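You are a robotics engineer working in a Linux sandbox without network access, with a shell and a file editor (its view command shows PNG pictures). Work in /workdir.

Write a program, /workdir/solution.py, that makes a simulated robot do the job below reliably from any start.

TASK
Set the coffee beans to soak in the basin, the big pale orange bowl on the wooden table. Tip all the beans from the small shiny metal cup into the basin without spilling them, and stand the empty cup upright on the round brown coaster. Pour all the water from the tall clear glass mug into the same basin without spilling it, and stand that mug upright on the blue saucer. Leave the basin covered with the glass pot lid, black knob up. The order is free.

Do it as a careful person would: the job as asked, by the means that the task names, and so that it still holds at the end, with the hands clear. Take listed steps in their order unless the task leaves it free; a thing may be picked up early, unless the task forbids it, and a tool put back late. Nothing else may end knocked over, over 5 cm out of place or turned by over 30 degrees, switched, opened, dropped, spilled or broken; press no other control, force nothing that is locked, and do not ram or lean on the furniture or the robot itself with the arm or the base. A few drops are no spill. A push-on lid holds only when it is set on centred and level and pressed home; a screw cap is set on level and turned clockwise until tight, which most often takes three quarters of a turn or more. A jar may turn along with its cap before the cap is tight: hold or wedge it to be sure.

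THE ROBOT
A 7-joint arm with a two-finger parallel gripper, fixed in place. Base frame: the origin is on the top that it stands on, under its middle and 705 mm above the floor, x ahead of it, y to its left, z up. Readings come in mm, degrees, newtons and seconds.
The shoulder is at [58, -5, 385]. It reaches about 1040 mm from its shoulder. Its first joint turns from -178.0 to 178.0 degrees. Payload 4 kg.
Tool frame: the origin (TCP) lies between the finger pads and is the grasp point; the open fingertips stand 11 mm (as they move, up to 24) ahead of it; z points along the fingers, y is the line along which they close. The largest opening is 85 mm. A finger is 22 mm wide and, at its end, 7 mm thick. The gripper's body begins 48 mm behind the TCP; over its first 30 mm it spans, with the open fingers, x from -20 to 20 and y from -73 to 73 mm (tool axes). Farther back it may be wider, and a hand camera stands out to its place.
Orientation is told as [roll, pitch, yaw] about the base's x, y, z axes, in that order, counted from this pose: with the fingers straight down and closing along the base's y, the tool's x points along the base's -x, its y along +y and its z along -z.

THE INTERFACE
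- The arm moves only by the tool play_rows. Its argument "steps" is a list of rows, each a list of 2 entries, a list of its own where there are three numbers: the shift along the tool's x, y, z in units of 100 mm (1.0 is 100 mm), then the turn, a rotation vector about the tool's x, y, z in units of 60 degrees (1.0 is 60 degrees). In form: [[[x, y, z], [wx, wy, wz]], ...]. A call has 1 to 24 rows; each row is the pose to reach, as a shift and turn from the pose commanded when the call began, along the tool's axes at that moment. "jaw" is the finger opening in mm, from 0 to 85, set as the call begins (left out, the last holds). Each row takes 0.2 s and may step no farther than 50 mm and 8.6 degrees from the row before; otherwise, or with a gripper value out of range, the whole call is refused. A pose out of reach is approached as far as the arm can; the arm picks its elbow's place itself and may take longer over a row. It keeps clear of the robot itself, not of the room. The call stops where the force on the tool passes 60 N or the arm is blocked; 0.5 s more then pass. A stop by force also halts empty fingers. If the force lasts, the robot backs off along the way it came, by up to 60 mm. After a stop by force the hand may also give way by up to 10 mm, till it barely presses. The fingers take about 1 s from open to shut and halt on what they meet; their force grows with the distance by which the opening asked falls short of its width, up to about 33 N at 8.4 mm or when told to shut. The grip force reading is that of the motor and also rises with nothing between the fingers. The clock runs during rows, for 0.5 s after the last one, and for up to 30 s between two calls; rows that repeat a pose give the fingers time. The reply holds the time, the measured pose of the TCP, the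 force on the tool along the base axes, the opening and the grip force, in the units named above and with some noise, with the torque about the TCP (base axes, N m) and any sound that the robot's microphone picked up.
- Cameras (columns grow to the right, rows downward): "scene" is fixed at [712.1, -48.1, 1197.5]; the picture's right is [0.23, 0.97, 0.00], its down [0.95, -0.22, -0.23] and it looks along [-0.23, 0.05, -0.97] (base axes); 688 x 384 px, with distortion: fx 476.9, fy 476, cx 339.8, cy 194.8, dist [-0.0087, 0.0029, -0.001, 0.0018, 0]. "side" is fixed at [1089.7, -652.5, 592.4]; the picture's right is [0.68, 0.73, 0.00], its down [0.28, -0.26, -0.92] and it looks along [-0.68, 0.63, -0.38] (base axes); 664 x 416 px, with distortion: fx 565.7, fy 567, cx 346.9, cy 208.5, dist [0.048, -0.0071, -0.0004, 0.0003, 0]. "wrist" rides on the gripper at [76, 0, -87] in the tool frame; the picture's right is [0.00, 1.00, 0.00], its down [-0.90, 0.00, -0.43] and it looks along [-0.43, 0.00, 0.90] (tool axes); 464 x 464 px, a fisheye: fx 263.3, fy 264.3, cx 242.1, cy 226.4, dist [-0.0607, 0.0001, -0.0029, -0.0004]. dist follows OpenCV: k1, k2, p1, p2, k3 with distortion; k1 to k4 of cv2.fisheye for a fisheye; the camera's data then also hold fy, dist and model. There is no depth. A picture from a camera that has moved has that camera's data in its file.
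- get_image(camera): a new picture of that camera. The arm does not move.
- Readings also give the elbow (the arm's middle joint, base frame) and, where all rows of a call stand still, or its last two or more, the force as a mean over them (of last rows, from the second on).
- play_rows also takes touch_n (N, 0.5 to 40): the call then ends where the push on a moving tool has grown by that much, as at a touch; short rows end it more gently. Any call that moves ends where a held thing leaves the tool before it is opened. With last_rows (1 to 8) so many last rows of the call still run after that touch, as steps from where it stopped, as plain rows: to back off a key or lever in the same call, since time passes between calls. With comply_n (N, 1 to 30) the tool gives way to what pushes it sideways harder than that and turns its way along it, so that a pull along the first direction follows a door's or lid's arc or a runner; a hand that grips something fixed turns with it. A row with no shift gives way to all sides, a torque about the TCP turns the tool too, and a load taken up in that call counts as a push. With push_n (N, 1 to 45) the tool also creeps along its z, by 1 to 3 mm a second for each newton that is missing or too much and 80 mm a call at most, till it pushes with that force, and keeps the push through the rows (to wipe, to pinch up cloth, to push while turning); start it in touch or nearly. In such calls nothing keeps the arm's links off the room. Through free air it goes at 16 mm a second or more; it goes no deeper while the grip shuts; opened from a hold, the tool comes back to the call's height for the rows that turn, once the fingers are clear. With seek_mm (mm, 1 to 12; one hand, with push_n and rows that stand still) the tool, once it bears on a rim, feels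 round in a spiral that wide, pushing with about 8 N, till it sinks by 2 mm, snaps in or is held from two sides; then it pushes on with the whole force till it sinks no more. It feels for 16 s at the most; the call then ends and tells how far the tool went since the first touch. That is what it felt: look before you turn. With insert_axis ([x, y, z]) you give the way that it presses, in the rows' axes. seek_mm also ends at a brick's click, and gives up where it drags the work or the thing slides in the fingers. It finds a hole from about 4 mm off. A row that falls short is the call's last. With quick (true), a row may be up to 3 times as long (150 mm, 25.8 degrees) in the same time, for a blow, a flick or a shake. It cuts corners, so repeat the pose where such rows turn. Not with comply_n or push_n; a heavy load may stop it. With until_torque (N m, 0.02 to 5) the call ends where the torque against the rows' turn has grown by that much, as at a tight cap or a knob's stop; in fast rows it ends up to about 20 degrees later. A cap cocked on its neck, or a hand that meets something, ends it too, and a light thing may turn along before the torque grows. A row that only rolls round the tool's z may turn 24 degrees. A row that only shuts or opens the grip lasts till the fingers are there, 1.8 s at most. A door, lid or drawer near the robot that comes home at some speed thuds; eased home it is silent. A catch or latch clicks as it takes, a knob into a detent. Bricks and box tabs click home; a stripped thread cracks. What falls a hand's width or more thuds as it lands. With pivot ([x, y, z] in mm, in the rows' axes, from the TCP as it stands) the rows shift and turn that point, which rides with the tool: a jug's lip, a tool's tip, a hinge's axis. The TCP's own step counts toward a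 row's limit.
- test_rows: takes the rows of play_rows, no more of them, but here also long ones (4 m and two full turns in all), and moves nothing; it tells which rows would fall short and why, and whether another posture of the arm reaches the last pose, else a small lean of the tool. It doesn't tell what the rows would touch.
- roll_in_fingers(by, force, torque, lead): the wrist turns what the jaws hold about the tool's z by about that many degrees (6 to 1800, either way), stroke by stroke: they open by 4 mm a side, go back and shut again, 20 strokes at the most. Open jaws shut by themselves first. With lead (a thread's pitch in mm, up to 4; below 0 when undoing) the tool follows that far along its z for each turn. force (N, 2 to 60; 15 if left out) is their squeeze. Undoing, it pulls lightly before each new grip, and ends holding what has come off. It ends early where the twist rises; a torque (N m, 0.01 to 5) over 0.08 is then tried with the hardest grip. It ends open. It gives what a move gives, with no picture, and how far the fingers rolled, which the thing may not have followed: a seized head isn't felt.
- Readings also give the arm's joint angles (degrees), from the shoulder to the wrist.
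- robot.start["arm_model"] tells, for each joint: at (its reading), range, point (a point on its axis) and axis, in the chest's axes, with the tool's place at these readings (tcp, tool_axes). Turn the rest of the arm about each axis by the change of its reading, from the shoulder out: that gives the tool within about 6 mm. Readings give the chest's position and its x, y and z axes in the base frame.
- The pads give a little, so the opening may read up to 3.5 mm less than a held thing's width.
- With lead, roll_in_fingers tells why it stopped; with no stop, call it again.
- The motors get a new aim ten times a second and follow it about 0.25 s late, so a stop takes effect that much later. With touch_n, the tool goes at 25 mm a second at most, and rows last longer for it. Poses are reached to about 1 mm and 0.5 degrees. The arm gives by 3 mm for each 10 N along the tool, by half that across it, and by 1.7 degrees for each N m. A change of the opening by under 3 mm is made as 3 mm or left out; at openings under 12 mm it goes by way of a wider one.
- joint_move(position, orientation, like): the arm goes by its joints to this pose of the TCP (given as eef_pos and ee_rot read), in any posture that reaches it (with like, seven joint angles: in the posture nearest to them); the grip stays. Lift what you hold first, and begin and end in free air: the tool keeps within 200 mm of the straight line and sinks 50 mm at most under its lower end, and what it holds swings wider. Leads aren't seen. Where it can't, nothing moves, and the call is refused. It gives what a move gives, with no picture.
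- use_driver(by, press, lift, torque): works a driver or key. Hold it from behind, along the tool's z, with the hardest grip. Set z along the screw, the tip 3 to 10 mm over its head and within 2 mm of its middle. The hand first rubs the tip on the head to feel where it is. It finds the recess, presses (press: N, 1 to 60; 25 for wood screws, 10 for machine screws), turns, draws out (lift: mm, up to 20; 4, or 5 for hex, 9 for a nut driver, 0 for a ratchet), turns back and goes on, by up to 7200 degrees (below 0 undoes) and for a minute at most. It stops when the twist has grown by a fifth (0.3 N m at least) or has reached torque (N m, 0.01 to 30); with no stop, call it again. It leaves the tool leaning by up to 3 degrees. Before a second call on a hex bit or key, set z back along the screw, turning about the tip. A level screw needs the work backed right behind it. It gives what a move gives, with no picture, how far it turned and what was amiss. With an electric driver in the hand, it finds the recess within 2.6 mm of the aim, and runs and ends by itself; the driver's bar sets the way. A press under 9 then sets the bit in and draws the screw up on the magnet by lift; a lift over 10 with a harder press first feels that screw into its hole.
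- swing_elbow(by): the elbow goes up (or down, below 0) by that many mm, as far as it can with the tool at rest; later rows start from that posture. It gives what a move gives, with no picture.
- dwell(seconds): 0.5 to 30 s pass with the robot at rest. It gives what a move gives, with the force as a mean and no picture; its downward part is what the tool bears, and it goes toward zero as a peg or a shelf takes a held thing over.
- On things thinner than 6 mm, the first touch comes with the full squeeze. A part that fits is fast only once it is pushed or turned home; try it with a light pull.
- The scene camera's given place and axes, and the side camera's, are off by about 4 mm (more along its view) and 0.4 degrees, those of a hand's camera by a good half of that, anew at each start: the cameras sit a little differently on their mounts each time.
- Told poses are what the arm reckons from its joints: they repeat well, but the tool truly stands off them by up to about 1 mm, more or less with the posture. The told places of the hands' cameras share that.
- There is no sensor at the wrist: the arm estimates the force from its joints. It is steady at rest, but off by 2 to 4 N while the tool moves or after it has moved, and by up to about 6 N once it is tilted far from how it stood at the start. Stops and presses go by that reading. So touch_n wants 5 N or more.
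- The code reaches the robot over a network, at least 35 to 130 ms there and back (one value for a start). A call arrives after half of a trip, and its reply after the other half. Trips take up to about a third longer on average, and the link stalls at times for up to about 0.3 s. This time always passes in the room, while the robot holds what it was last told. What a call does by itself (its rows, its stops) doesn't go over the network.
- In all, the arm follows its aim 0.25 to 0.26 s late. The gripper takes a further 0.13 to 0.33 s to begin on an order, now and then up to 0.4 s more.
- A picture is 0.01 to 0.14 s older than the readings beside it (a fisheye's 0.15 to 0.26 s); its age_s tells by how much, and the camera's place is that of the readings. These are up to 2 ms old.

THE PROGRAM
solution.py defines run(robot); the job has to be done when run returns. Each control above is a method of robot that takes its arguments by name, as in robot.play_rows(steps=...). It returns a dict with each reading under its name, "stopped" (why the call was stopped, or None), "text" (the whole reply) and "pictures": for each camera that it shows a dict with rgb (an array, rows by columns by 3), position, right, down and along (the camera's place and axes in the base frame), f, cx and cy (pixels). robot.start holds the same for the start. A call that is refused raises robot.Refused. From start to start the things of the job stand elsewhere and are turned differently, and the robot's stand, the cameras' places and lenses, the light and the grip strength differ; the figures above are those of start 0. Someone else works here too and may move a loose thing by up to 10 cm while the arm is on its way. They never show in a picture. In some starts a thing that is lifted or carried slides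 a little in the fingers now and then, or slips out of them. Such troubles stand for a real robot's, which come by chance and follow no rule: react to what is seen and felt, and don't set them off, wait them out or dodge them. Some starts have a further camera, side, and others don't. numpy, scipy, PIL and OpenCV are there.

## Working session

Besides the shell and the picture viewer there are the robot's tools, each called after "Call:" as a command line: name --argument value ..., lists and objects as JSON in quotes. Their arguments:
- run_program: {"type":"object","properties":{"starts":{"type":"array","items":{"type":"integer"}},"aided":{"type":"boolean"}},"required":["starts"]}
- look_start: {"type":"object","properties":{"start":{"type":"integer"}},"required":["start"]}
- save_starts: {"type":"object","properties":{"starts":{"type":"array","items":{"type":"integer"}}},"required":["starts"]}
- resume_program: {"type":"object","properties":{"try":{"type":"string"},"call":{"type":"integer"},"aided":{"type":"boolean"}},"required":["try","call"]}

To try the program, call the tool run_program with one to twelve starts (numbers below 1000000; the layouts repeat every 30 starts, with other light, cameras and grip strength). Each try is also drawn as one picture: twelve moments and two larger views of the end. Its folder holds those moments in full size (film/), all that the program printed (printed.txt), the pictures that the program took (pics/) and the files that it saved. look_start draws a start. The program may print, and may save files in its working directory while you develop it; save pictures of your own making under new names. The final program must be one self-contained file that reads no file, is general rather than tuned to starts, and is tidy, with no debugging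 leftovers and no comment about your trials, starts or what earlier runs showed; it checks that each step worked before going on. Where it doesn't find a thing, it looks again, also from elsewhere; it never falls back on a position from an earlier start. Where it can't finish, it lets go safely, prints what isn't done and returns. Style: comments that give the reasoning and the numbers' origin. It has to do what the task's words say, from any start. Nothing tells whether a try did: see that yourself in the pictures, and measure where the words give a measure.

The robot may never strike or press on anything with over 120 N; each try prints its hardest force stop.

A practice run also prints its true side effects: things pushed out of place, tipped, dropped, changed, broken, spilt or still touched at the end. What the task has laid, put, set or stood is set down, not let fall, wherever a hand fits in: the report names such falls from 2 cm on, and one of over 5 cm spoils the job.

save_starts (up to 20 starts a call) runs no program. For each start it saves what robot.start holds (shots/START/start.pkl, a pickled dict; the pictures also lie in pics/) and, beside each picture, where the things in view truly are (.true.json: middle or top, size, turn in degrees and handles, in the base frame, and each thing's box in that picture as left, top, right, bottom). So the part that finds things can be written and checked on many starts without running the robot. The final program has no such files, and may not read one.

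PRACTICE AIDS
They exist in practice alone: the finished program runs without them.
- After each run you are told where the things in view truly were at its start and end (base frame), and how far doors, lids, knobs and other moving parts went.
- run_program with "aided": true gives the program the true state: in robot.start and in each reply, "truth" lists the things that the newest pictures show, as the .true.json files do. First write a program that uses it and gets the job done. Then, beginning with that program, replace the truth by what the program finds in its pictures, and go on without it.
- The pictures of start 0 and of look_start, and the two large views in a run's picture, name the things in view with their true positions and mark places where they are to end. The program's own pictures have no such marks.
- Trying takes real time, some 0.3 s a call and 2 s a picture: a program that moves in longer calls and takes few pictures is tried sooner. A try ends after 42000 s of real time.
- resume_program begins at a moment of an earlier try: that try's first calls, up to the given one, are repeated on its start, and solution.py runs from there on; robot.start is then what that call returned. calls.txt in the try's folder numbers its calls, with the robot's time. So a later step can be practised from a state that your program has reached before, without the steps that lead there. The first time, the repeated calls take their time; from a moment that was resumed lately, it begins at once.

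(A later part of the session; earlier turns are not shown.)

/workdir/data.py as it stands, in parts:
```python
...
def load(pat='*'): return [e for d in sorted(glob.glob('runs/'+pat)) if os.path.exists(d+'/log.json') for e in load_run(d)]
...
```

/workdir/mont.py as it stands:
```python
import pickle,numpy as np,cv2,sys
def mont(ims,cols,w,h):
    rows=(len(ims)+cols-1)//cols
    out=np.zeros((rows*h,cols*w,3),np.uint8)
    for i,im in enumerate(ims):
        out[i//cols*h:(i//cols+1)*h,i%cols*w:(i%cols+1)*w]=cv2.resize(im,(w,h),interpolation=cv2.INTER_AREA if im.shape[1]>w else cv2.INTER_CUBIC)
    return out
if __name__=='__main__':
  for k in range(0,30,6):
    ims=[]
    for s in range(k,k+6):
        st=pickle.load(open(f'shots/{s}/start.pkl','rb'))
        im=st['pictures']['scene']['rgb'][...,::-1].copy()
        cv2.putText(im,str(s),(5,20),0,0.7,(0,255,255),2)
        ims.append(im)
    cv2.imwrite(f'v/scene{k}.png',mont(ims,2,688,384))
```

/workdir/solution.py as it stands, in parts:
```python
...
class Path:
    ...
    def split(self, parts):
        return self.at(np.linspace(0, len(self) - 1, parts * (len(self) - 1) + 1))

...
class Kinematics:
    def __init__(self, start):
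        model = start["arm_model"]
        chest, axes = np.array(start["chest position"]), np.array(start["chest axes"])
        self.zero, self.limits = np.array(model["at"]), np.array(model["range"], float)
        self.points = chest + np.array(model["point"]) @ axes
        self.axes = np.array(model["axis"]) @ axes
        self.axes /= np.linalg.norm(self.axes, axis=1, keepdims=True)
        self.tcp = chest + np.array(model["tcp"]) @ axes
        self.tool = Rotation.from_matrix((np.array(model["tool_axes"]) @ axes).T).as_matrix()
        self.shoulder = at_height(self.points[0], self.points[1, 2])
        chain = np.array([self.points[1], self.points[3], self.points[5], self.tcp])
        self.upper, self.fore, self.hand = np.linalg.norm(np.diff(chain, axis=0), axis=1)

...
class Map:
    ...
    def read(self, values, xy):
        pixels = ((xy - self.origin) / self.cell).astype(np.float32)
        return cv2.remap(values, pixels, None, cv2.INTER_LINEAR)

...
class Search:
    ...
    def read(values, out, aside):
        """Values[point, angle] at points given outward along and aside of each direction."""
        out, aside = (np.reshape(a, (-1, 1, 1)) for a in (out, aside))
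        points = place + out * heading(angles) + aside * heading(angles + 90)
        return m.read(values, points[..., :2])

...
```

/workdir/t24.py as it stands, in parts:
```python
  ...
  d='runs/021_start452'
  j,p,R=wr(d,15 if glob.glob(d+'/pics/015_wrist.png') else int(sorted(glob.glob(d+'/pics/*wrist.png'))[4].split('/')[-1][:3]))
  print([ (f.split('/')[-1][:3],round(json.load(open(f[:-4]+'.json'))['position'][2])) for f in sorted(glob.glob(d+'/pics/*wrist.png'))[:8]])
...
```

View /workdir/v/a.png

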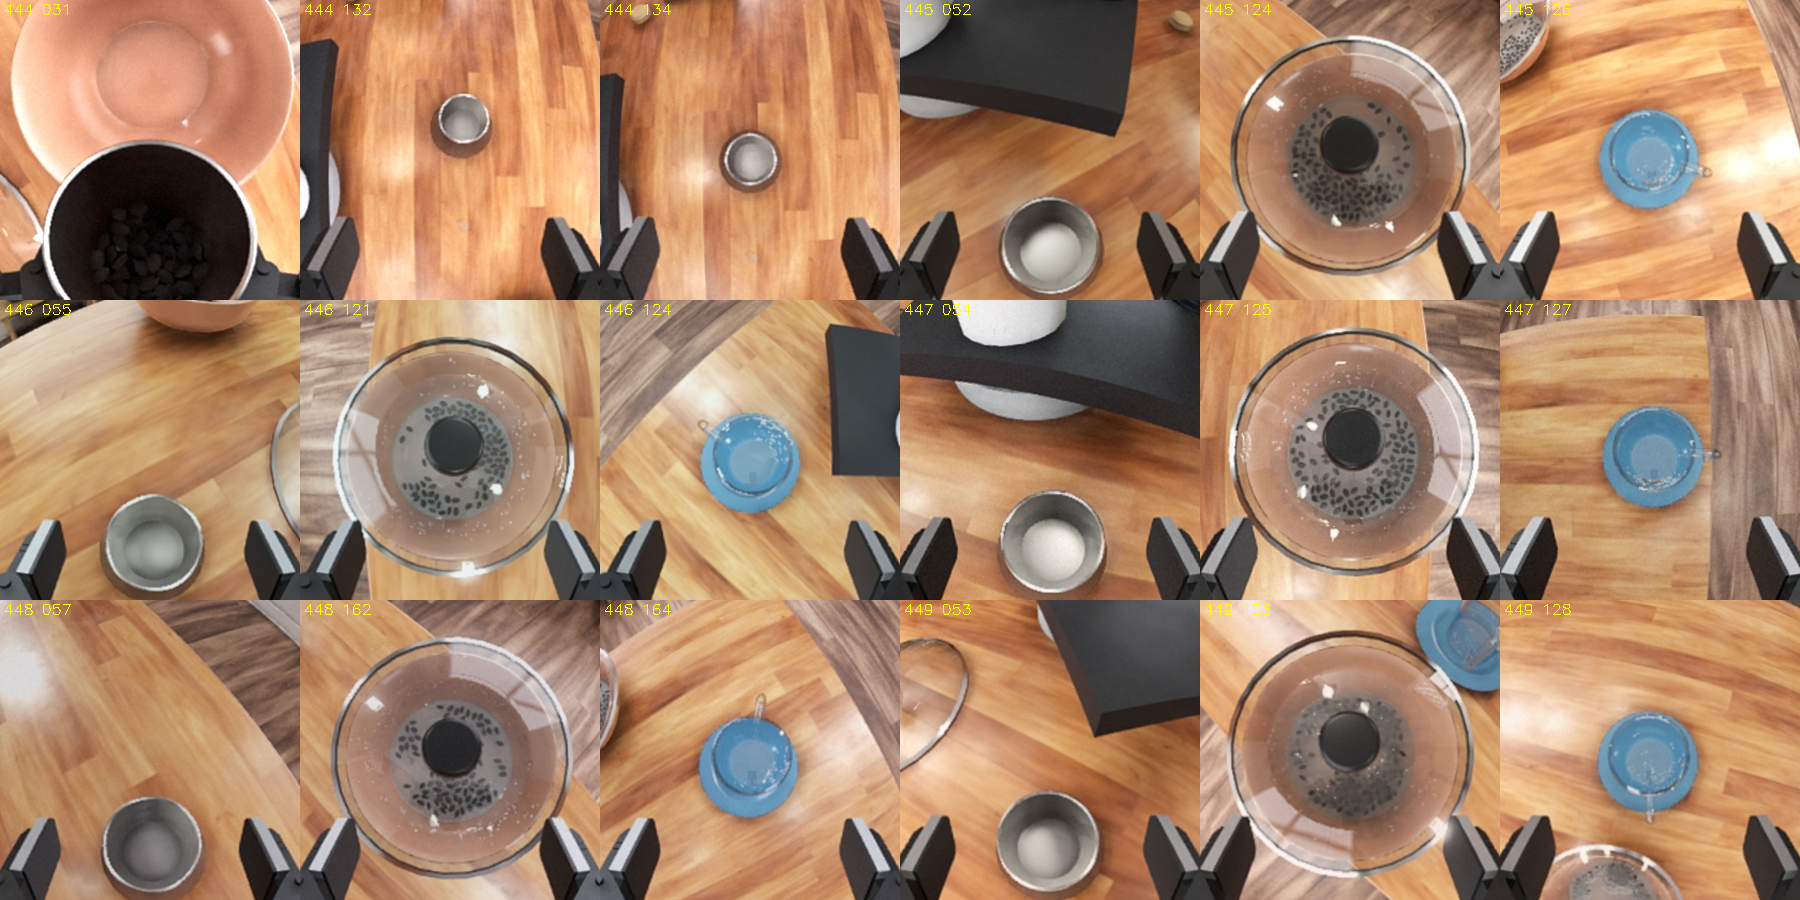

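View /workdir/v/b.png

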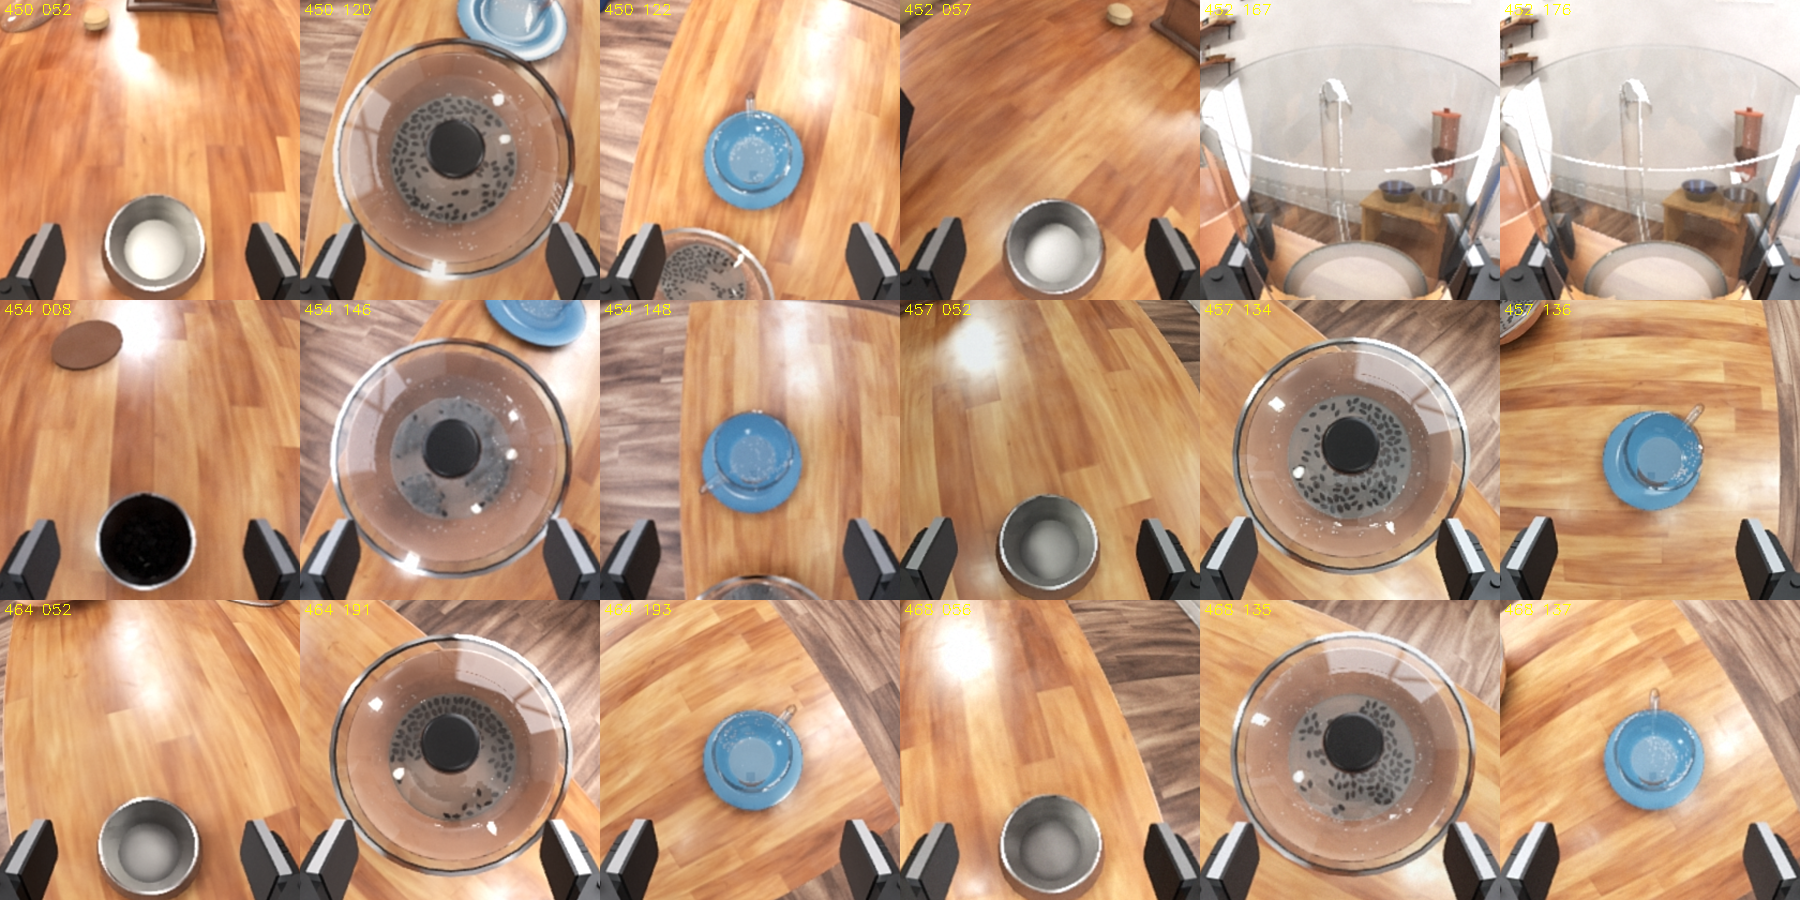

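Call:
run_program --starts '[452,481,482,483,484,485,486,487,488,489,490,491]'

```text
start 452: the program ran to its end; ended at 257 s after 103 calls; force stops 0; side effects: none; picture: runs/022_start452/film.png
truly, at the start (base frame, mm): cup of coffee beans middle [305.0, 431.0, 35.0], turned -24.0 degrees; popcorn bowl middle [371.0, 251.0, 43.0], turned 38.0 degrees; cork coaster middle [29.0, 344.0, 3.0], turned -101.0 degrees; glass mug middle [542.0, 78.0, 75.0], turned 70.0 degrees; saucer middle [687.0, -129.0, 8.0], turned -6.0 degrees; glass pot lid middle [260.0, -230.0, 28.0], turned -98.0 degrees
truly, at the end (base frame, mm): cup of coffee beans middle [28.0, 344.0, 41.0], turned -25.0 degrees; popcorn bowl middle [371.0, 251.0, 43.0], turned 38.0 degrees; cork coaster middle [29.0, 344.0, 3.0], turned -101.0 degrees; glass mug middle [703.0, -115.0, 80.0], turned 44.0 degrees; saucer middle [687.0, -129.0, 8.0], turned -6.0 degrees; glass pot lid middle [370.0, 252.0, 114.0], turned -98.0 degrees
truly, parts that move: coffee mill drawer slides from 0 (shut) to 75 (open) mm: 0 at the start, 0 to 0 on the way, 0 at the end

start 481: the program ran to its end; ended at 296 s after 124 calls; force stops 0; side effects: none; picture: runs/022_start481/film.png
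truly, at the start (base frame, mm): cup of coffee beans middle [455.0, 104.0, 35.0], turned -27.0 degrees; popcorn bowl middle [457.0, -252.0, 43.0], turned 131.0 degrees; cork coaster middle [398.0, -35.0, 3.0], turned -114.0 degrees; glass mug middle [484.0, -778.0, 75.0], turned 127.0 degrees; saucer middle [209.0, -682.0, 8.0], turned -140.0 degrees; glass pot lid middle [150.0, -300.0, 28.0], turned -90.0 degrees
truly, at the end (base frame, mm): cup of coffee beans middle [400.0, -36.0, 41.0], turned -41.0 degrees; popcorn bowl middle [457.0, -252.0, 43.0], turned 131.0 degrees; cork coaster middle [398.0, -35.0, 3.0], turned -114.0 degrees; glass mug middle [195.0, -692.0, 80.0], turned -156.0 degrees; saucer middle [209.0, -682.0, 8.0], turned -140.0 degrees; glass pot lid middle [458.0, -250.0, 114.0], turned -90.0 degrees
truly, parts that move: coffee mill drawer slides from 0 (shut) to 75 (open) mm: 0 at the start, 0 to 0 on the way, 0 at the end

start 482: the program ran to its end; ended at 256 s after 103 calls; force stops 0; side effects: none; picture: runs/022_start482/film.png
truly, at the start (base frame, mm): cup of coffee beans middle [305.0, 431.0, 35.0], turned -24.0 degrees; popcorn bowl middle [371.0, 251.0, 43.0], turned 38.0 degrees; cork coaster middle [29.0, 344.0, 3.0], turned -101.0 degrees; glass mug middle [542.0, 78.0, 75.0], turned 70.0 degrees; saucer middle [687.0, -129.0, 8.0], turned -6.0 degrees; glass pot lid middle [260.0, -230.0, 28.0], turned -98.0 degrees
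truly, at the end (base frame, mm): cup of coffee beans middle [33.0, 344.0, 41.0], turned -25.0 degrees; popcorn bowl middle [371.0, 251.0, 43.0], turned 38.0 degrees; cork coaster middle [29.0, 344.0, 3.0], turned -101.0 degrees; glass mug middle [702.0, -122.0, 80.0], turned 31.0 degrees; saucer middle [687.0, -129.0, 8.0], turned -6.0 degrees; glass pot lid middle [371.0, 251.0, 114.0], turned -98.0 degrees
truly, parts that move: coffee mill drawer slides from 0 (shut) to 75 (open) mm: 0 at the start, 0 to 0 on the way, 0 at the end

start 483: the program ran to its end; ended at 276 s after 121 calls; force stops 0; side effects: none; picture: runs/022_start483/film.png
truly, at the start (base frame, mm): cup of coffee beans middle [407.0, -69.0, 35.0], turned -138.0 degrees; popcorn bowl middle [468.0, -240.0, 43.0], turned -179.0 degrees; cork coaster middle [261.0, -139.0, 3.0], turned 161.0 degrees; glass mug middle [517.0, -743.0, 75.0], turned 19.0 degrees; saucer middle [227.0, -690.0, 8.0], turned -131.0 degrees; glass pot lid middle [150.0, -350.0, 28.0], turned -90.0 degrees
truly, at the end (base frame, mm): cup of coffee beans middle [262.0, -138.0, 41.0], turned -153.0 degrees; popcorn bowl middle [468.0, -240.0, 43.0], turned -179.0 degrees; cork coaster middle [261.0, -139.0, 3.0], turned 161.0 degrees; glass mug middle [248.0, -694.0, 80.0], turned 1.0 degrees; saucer middle [227.0, -690.0, 8.0], turned -131.0 degrees; glass pot lid middle [467.0, -240.0, 114.0], turned -90.0 degrees
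Setback: the fingers missed the lid.

start 484: the program ran to its end; ended at 246 s after 103 calls; force stops 0; side effects: none; picture: runs/022_start484/film.png
truly, at the start (base frame, mm): cup of coffee beans middle [269.0, 522.0, 35.0], turned -172.0 degrees; popcorn bowl middle [446.0, 376.0, 43.0], turned -176.0 degrees; cork coaster middle [187.0, 770.0, 3.0], turned -174.0 degrees; glass mug middle [424.0, -79.0, 75.0], turned 25.0 degrees; saucer middle [454.0, 125.0, 8.0], turned -40.0 degrees; glass pot lid middle [150.0, 350.0, 28.0], turned -90.0 degrees
truly, at the end (base frame, mm): cup of coffee beans middle [187.0, 771.0, 41.0], turned -97.0 degrees; popcorn bowl middle [446.0, 376.0, 43.0], turned -176.0 degrees; cork coaster middle [187.0, 770.0, 3.0], turned -174.0 degrees; glass mug middle [471.0, 134.0, 80.0], turned 23.0 degrees; saucer middle [454.0, 125.0, 8.0], turned -40.0 degrees; glass pot lid middle [448.0, 375.0, 114.0], turned -90.0 degrees; coffee dripper middle [-6.0, 1078.0, 159.0], turned -10.0 degrees; coffee pad middle [100.0, 1025.0, 18.0], turned 180.0 degrees; coffee pad middle [100.0, 1025.0, 6.0], turned 180.0 degrees
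truly, parts that move: coffee mill drawer slides from 0 (shut) to 75 (open) mm: 0 at the start, 0 to 0 on the way, 0 at the end; coffee mill crank turns from 0 (shut) to 360 (open) degrees: 0 at the start, 0 to 0 on the way, 0 at the end

start 485: the program ran to its end; ended at 276 s after 111 calls; force stops 0; side effects: none; picture: runs/022_start485/film.png
truly, at the start (base frame, mm): cup of coffee beans middle [207.0, 189.0, 35.0], turned -136.0 degrees; popcorn bowl middle [631.0, 3.0, 43.0], turned 47.0 degrees; cork coaster middle [252.0, 387.0, 3.0], turned -60.0 degrees; glass mug middle [860.0, -131.0, 75.0], turned -163.0 degrees; saucer middle [547.0, -462.0, 8.0], turned 40.0 degrees; glass pot lid middle [354.0, -141.0, 28.0], turned -45.0 degrees
truly, at the end (base frame, mm): cup of coffee beans middle [253.0, 386.0, 41.0], turned 135.0 degrees; popcorn bowl middle [631.0, 3.0, 43.0], turned 47.0 degrees; cork coaster middle [252.0, 387.0, 3.0], turned -60.0 degrees; glass mug middle [536.0, -478.0, 80.0], turned -127.0 degrees; saucer middle [547.0, -462.0, 8.0], turned 40.0 degrees; glass pot lid middle [632.0, 4.0, 114.0], turned -60.0 degrees
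truly, parts that move: coffee mill drawer slides from 0 (shut) to 75 (open) mm: 0 at the start, 0 to 0 on the way, 0 at the end

start 486: the program ran to its end; ended at 255 s after 101 calls; force stops 0; side effects: none; picture: runs/022_start486/film.png
truly, at the start (base frame, mm): cup of coffee beans middle [409.0, -171.0, 35.0], turned 170.0 degrees; popcorn bowl middle [436.0, -414.0, 43.0], turned 169.0 degrees; cork coaster middle [471.0, 7.0, 3.0], turned 2.0 degrees; glass mug middle [361.0, -756.0, 75.0], turned -12.0 degrees; saucer middle [116.0, -570.0, 8.0], turned 92.0 degrees; glass pot lid middle [150.0, -350.0, 28.0], turned -90.0 degrees
truly, at the end (base frame, mm): cup of coffee beans middle [468.0, 7.0, 41.0], turned -159.0 degrees; popcorn bowl middle [436.0, -414.0, 43.0], turned 169.0 degrees; cork coaster middle [471.0, 7.0, 3.0], turned 2.0 degrees; glass mug middle [114.0, -592.0, 80.0], turned -93.0 degrees; saucer middle [116.0, -570.0, 8.0], turned 92.0 degrees; glass pot lid middle [435.0, -413.0, 114.0], turned -91.0 degrees

start 487: the program ran to its end; ended at 296 s after 114 calls; force stops 0; side effects: none; picture: runs/022_start487/film.png
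truly, at the start (base frame, mm): cup of coffee beans middle [367.0, 84.0, 35.0], turned -140.0 degrees; popcorn bowl middle [479.0, -384.0, 43.0], turned 174.0 degrees; cork coaster middle [328.0, -97.0, 3.0], turned -63.0 degrees; glass mug middle [383.0, -724.0, 75.0], turned 88.0 degrees; saucer middle [187.0, -662.0, 8.0], turned -65.0 degrees; glass pot lid middle [150.0, -350.0, 28.0], turned -90.0 degrees
truly, at the end (base frame, mm): cup of coffee beans middle [326.0, -99.0, 41.0], turned -156.0 degrees; popcorn bowl middle [479.0, -384.0, 43.0], turned 174.0 degrees; cork coaster middle [328.0, -97.0, 3.0], turned -63.0 degrees; glass mug middle [205.0, -664.0, 80.0], turned -8.0 degrees; saucer middle [187.0, -662.0, 8.0], turned -65.0 degrees; glass pot lid middle [478.0, -384.0, 114.0], turned -90.0 degrees
truly, parts that move: coffee mill drawer slides from 0 (shut) to 75 (open) mm: 0 at the start, 0 to 0 on the way, 0 at the end; coffee mill crank turns from 0 (shut) to 360 (open) degrees: 0 at the start, 0 to 0 on the way, 0 at the end

start 488: the program ran to its end; ended at 261 s after 103 calls; force stops 0; side effects: none; picture: runs/022_start488/film.png
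truly, at the start (base frame, mm): cup of coffee beans middle [384.0, 344.0, 35.0], turned -168.0 degrees; popcorn bowl middle [554.0, -1.0, 43.0], turned 138.0 degrees; cork coaster middle [250.0, 216.0, 3.0], turned -87.0 degrees; glass mug middle [838.0, -134.0, 75.0], turned -136.0 degrees; saucer middle [603.0, -405.0, 8.0], turned -153.0 degrees; glass pot lid middle [354.0, -141.0, 28.0], turned -45.0 degrees
truly, at the end (base frame, mm): cup of coffee beans middle [251.0, 214.0, 41.0], turned -134.0 degrees; popcorn bowl middle [554.0, -1.0, 43.0], turned 138.0 degrees; cork coaster middle [250.0, 216.0, 3.0], turned -87.0 degrees; glass mug middle [589.0, -415.0, 80.0], turned -137.0 degrees; saucer middle [603.0, -405.0, 8.0], turned -153.0 degrees; glass pot lid middle [553.0, -2.0, 114.0], turned -45.0 degrees

start 489: the program ran to its end; ended at 250 s after 100 calls; force stops 0; side effects: none; picture: runs/022_start489/film.png
truly, at the start (base frame, mm): cup of coffee beans middle [463.0, 28.0, 35.0], turned -31.0 degrees; popcorn bowl middle [388.0, -386.0, 43.0], turned -76.0 degrees; cork coaster middle [285.0, 80.0, 3.0], turned -160.0 degrees; glass mug middle [405.0, -663.0, 75.0], turned -32.0 degrees; saucer middle [67.0, -637.0, 8.0], turned 64.0 degrees; glass pot lid middle [150.0, -350.0, 28.0], turned -90.0 degrees
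truly, at the end (base frame, mm): cup of coffee beans middle [284.0, 77.0, 41.0], turned 46.0 degrees; popcorn bowl middle [388.0, -386.0, 43.0], turned -76.0 degrees; cork coaster middle [285.0, 80.0, 3.0], turned -160.0 degrees; glass mug middle [52.0, -654.0, 80.0], turned -135.0 degrees; saucer middle [67.0, -637.0, 8.0], turned 64.0 degrees; glass pot lid middle [388.0, -387.0, 114.0], turned -90.0 degrees
truly, parts that move: coffee mill drawer slides from 0 (shut) to 75 (open) mm: 0 at the start, 0 to 0 on the way, 0 at the end; coffee mill crank turns from 0 (shut) to 360 (open) degrees: 0 at the start, 0 to 0 on the way, 0 at the end

start 490: the program ran to its end; ended at 252 s after 101 calls; force stops 0; side effects: none; picture: runs/022_start490/film.png
truly, at the start (base frame, mm): cup of coffee beans middle [445.0, 185.0, 35.0], turned 89.0 degrees; popcorn bowl middle [591.0, 62.0, 43.0], turned 39.0 degrees; cork coaster middle [187.0, 219.0, 3.0], turned 60.0 degrees; glass mug middle [818.0, -99.0, 75.0], turned -71.0 degrees; saucer middle [520.0, -297.0, 8.0], turned -180.0 degrees; glass pot lid middle [354.0, -141.0, 28.0], turned -45.0 degrees
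truly, at the end (base frame, mm): cup of coffee beans middle [189.0, 219.0, 41.0], turned -13.0 degrees; popcorn bowl middle [591.0, 62.0, 43.0], turned 39.0 degrees; cork coaster middle [187.0, 219.0, 3.0], turned 60.0 degrees; glass mug middle [520.0, -316.0, 80.0], turned -91.0 degrees; saucer middle [520.0, -297.0, 8.0], turned -180.0 degrees; glass pot lid middle [591.0, 64.0, 114.0], turned -45.0 degrees
truly, parts that move: coffee mill drawer slides from 0 (shut) to 75 (open) mm: 0 at the start, 0 to 0 on the way, 0 at the end

start 491: the program ran to its end; ended at 267 s after 103 calls; force stops 0; side effects: none; picture: runs/022_start491/film.png
truly, at the start (base frame, mm): cup of coffee beans middle [503.0, 241.0, 35.0], turned 114.0 degrees; popcorn bowl middle [615.0, -45.0, 43.0], turned 46.0 degrees; cork coaster middle [187.0, 209.0, 3.0], turned 1.0 degrees; glass mug middle [811.0, -92.0, 75.0], turned 75.0 degrees; saucer middle [624.0, -468.0, 8.0], turned -99.0 degrees; glass pot lid middle [354.0, -141.0, 28.0], turned -45.0 degrees
truly, at the end (base frame, mm): cup of coffee beans middle [188.0, 208.0, 41.0], turned -155.0 degrees; popcorn bowl middle [615.0, -45.0, 43.0], turned 46.0 degrees; cork coaster middle [187.0, 209.0, 3.0], turned 1.0 degrees; glass mug middle [642.0, -473.0, 80.0], turned -15.0 degrees; saucer middle [624.0, -468.0, 8.0], turned -99.0 degrees; glass pot lid middle [616.0, -45.0, 114.0], turned -75.0 degrees
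truly, parts that move: coffee mill drawer slides from 0 (shut) to 75 (open) mm: 0 at the start, 0 to 0 on the way, 0 at the end
```

```bash
cd /workdir && cp -r src old/src_v6 && cp solution.py old/solution_022.py && cat > t16.py <<'E'
import sys,glob,json,re
exec(open('solution.py').read())
from mont import mont
batch=sys.argv[1]; ims=[]
for d in sorted(glob.glob(f'runs/{batch}_*'))[int(sys.argv[2]):int(sys.argv[3])]:
    fs=sorted(glob.glob(d+'/pics/*wrist.png')); L=[json.load(open(f[:-4]+'.json')) for f in fs]
    down=[i for i,l in enumerate(L) if l['along'][2]<-.9 and i>0]
    def last(z,tol): 
        c=[i for i in down if abs(L[i]['position'][2]-z)<tol]; return fs[c[-1]] if c else fs[0]
    for f in (last(256,4),last(322,5),last(335,5)):
        im=cv2.imread(f)[70:370,90:390]; cv2.putText(im,d.split('start')[1]+' '+f.split('/')[-1][:3],(3,14),0,.5,(0,255,255),1); ims.append(im)
cv2.imwrite('v/t.png',mont(ims,6,300,300))
E
python3 t16.py 022 0 6 && cp v/t.png v/a.png && python3 t16.py 022 6 12 && cp v/t.png v/b.png; tail -42 runs/022_start483/calls.txt | cut -c1-200; ls runs/022_start483/pics | grep png | tail -16
```

```text
80 205.2 s joint_move
81 208.6 s joint_move
82 208.6 s get_image
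83 209.9 s play_rows
84 210.0 s get_image
85 214.3 s play_rows
86 217.4 s play_rows
87 220.6 s play_rows
88 222.8 s play_rows
89 224.9 s play_rows
90 225.0 s get_image
91 226.5 s joint_move
92 226.6 s get_image
93 228.1 s joint_move
94 228.2 s get_image
95 234.2 s joint_move
96 237.1 s joint_move
97 240.0 s joint_move
98 242.4 s joint_move
99 242.5 s get_image
100 243.8 s play_rows
101 243.9 s get_image
102 248.2 s play_rows
103 250.9 s play_rows
104 255.1 s play_rows
105 255.1 s get_image
106 255.2 s test_rows
107 258.0 s play_rows
108 258.1 s get_image
109 259.9 s play_rows
110 259.9 s get_image
111 261.8 s play_rows
112 263.0 s play_rows
113 263.0 s get_image
114 267.1 s play_rows
115 269.8 s play_rows
116 272.0 s play_rows
117 273.1 s play_rows
118 273.2 s get_image
119 276.2 s joint_move
120 276.2 s get_image
121 276.4 s get_image
101_wrist.png
102_scene.png
105_wrist.png
107_wrist.png
114_scene.png
116_wrist.png
118_wrist.png
124_wrist.png
126_wrist.png
131_wrist.png
134_wrist.png
136_wrist.png
139_wrist.png
145_wrist.png
147_wrist.png
148_scene.png
```

View /workdir/v/a.png

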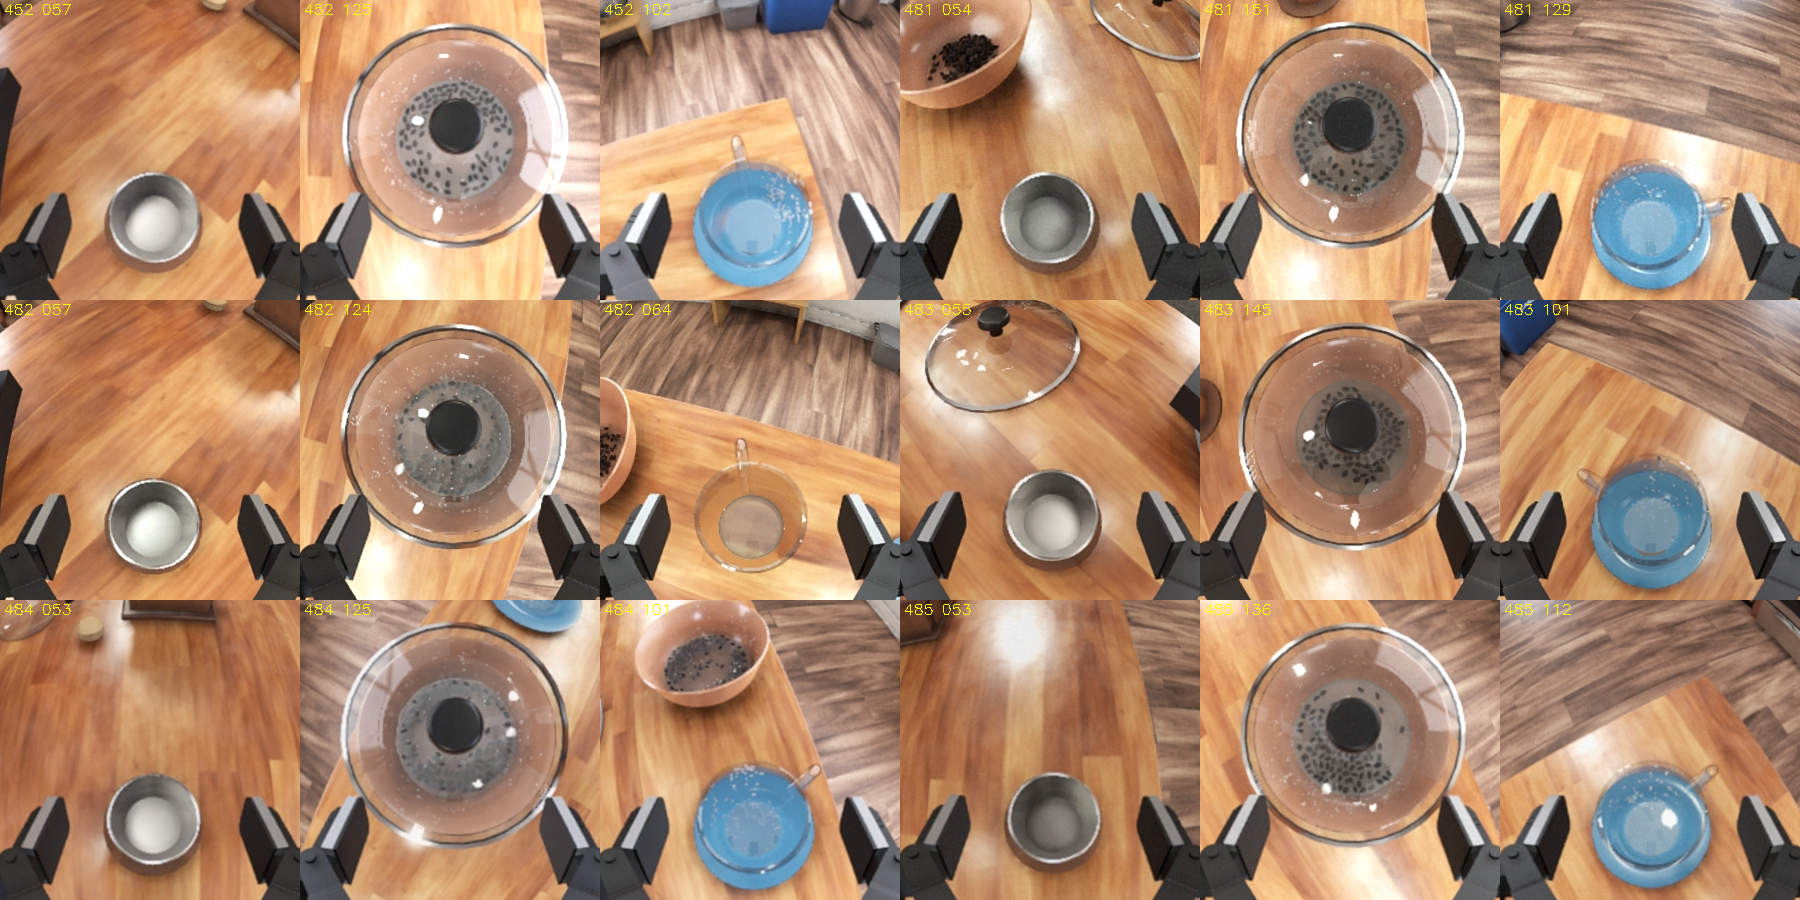

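View /workdir/v/b.png

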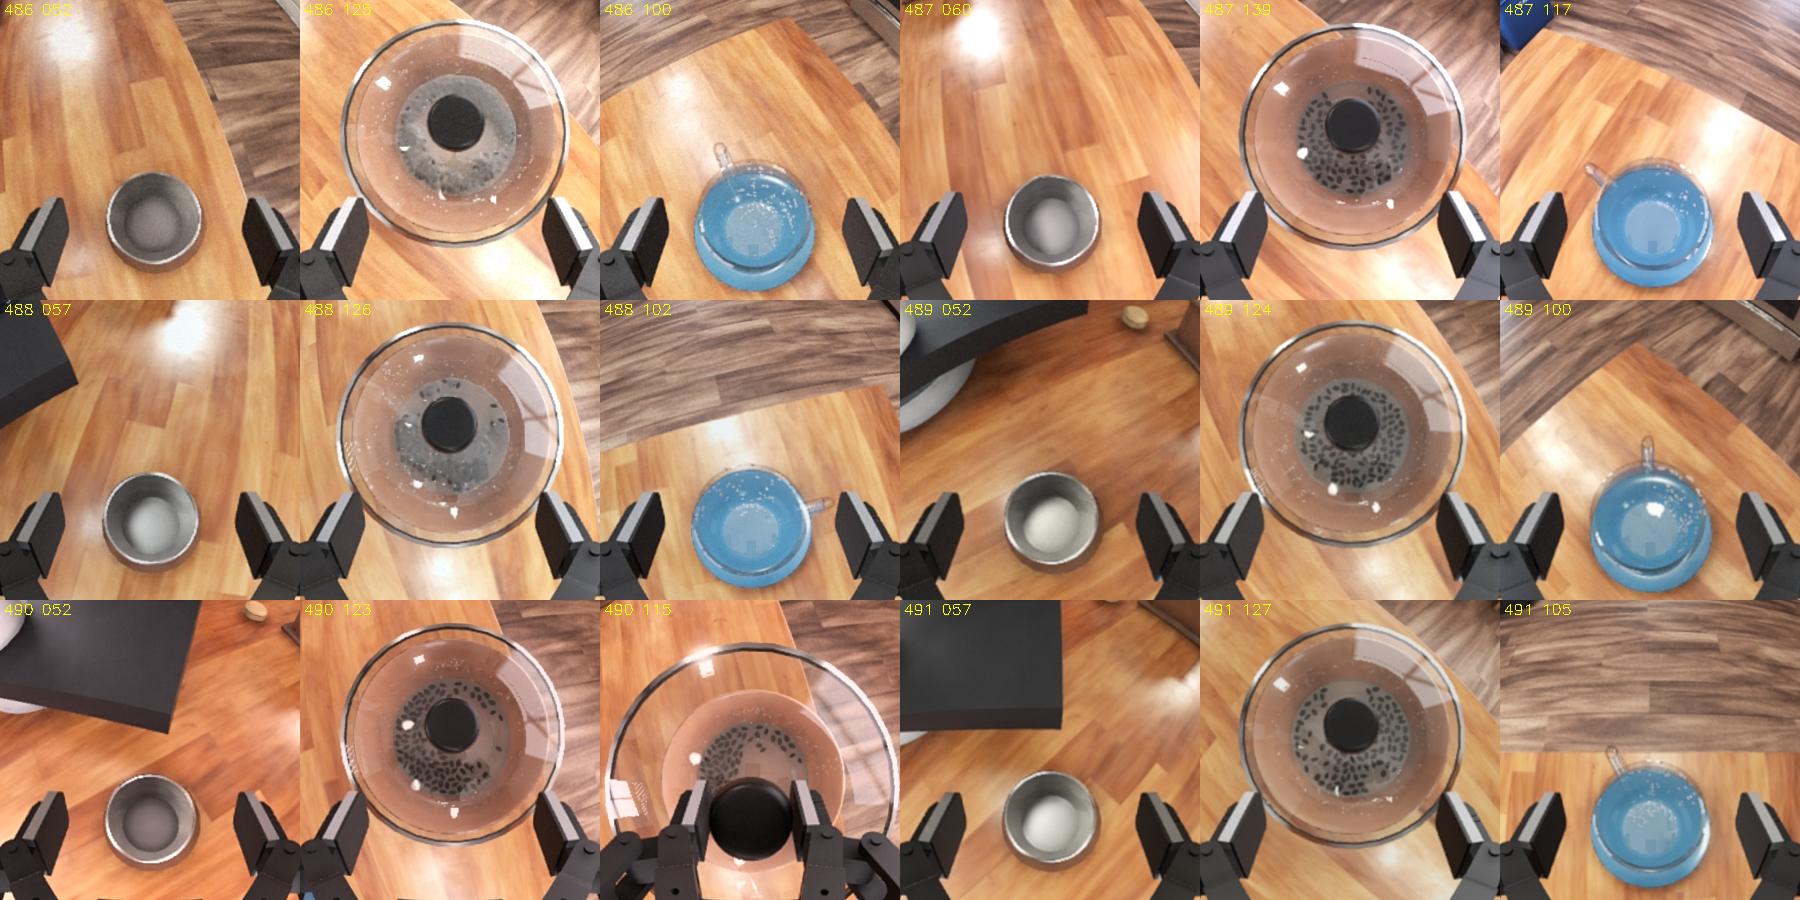

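```bash
cd /workdir && python3 - <<'E'
import cv2,glob,json
from mont import mont
fs=[sorted(glob.glob('runs/022_start%d/pics/*wrist.png'%n))[-1] for n in (482,490)]+['runs/022_start483/pics/%03d_wrist.png'%n for n in (105,107,116,118,124,126)]
ims=[]
for f in fs:
    im=cv2.imread(f); cv2.putText(im,f[14:17]+' '+f.split('/')[-1][:3],(3,14),0,.5,(0,255,255),1); ims.append(im); print(f,json.load(open(f[:-4]+'.json'))['position'])
cv2.imwrite('v/t.png',mont(ims,4,464,464))
E
ls runs/022_start483/pics | sed -n '/^10[5-9]\|^11[0-9]/p'; head -c 1200 runs/022_start483/pics/107_wrist.json
```

```text
runs/022_start482/pics/127_wrist.png [676.0, -148.7, 431.3]
runs/022_start490/pics/125_wrist.png [520.0, -317.6, 431.8]
runs/022_start483/pics/105_wrist.png [153.7, -370.3, 237.2]
runs/022_start483/pics/107_wrist.png [152.0, -352.8, 247.2]
runs/022_start483/pics/116_wrist.png [150.5, -369.1, 431.8]
runs/022_start483/pics/118_wrist.png [176.8, -312.6, 431.7]
runs/022_start483/pics/124_wrist.png [172.8, -311.2, 237.1]
runs/022_start483/pics/126_wrist.png [177.7, -295.6, 247.3]
105_wrist.json
105_wrist.png
107_wrist.json
107_wrist.png
114_scene.json
114_scene.png
116_wrist.json
116_wrist.png
118_wrist.json
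118_wrist.png
{"position": [152.0, -352.8, 247.2], "right": [0.965, 0.262, 0.0033], "down": [0.2619, -0.965, 0.0083], "along": [0.0053, -0.0071, -1.0], "f": 263.3, "cx": 242.1, "cy": 226.4, "fy": 264.3, "dist": [-0.0607, 0.0001, -0.0029, -0.0004], "model": "fisheye", "age_s": 0.222}
```

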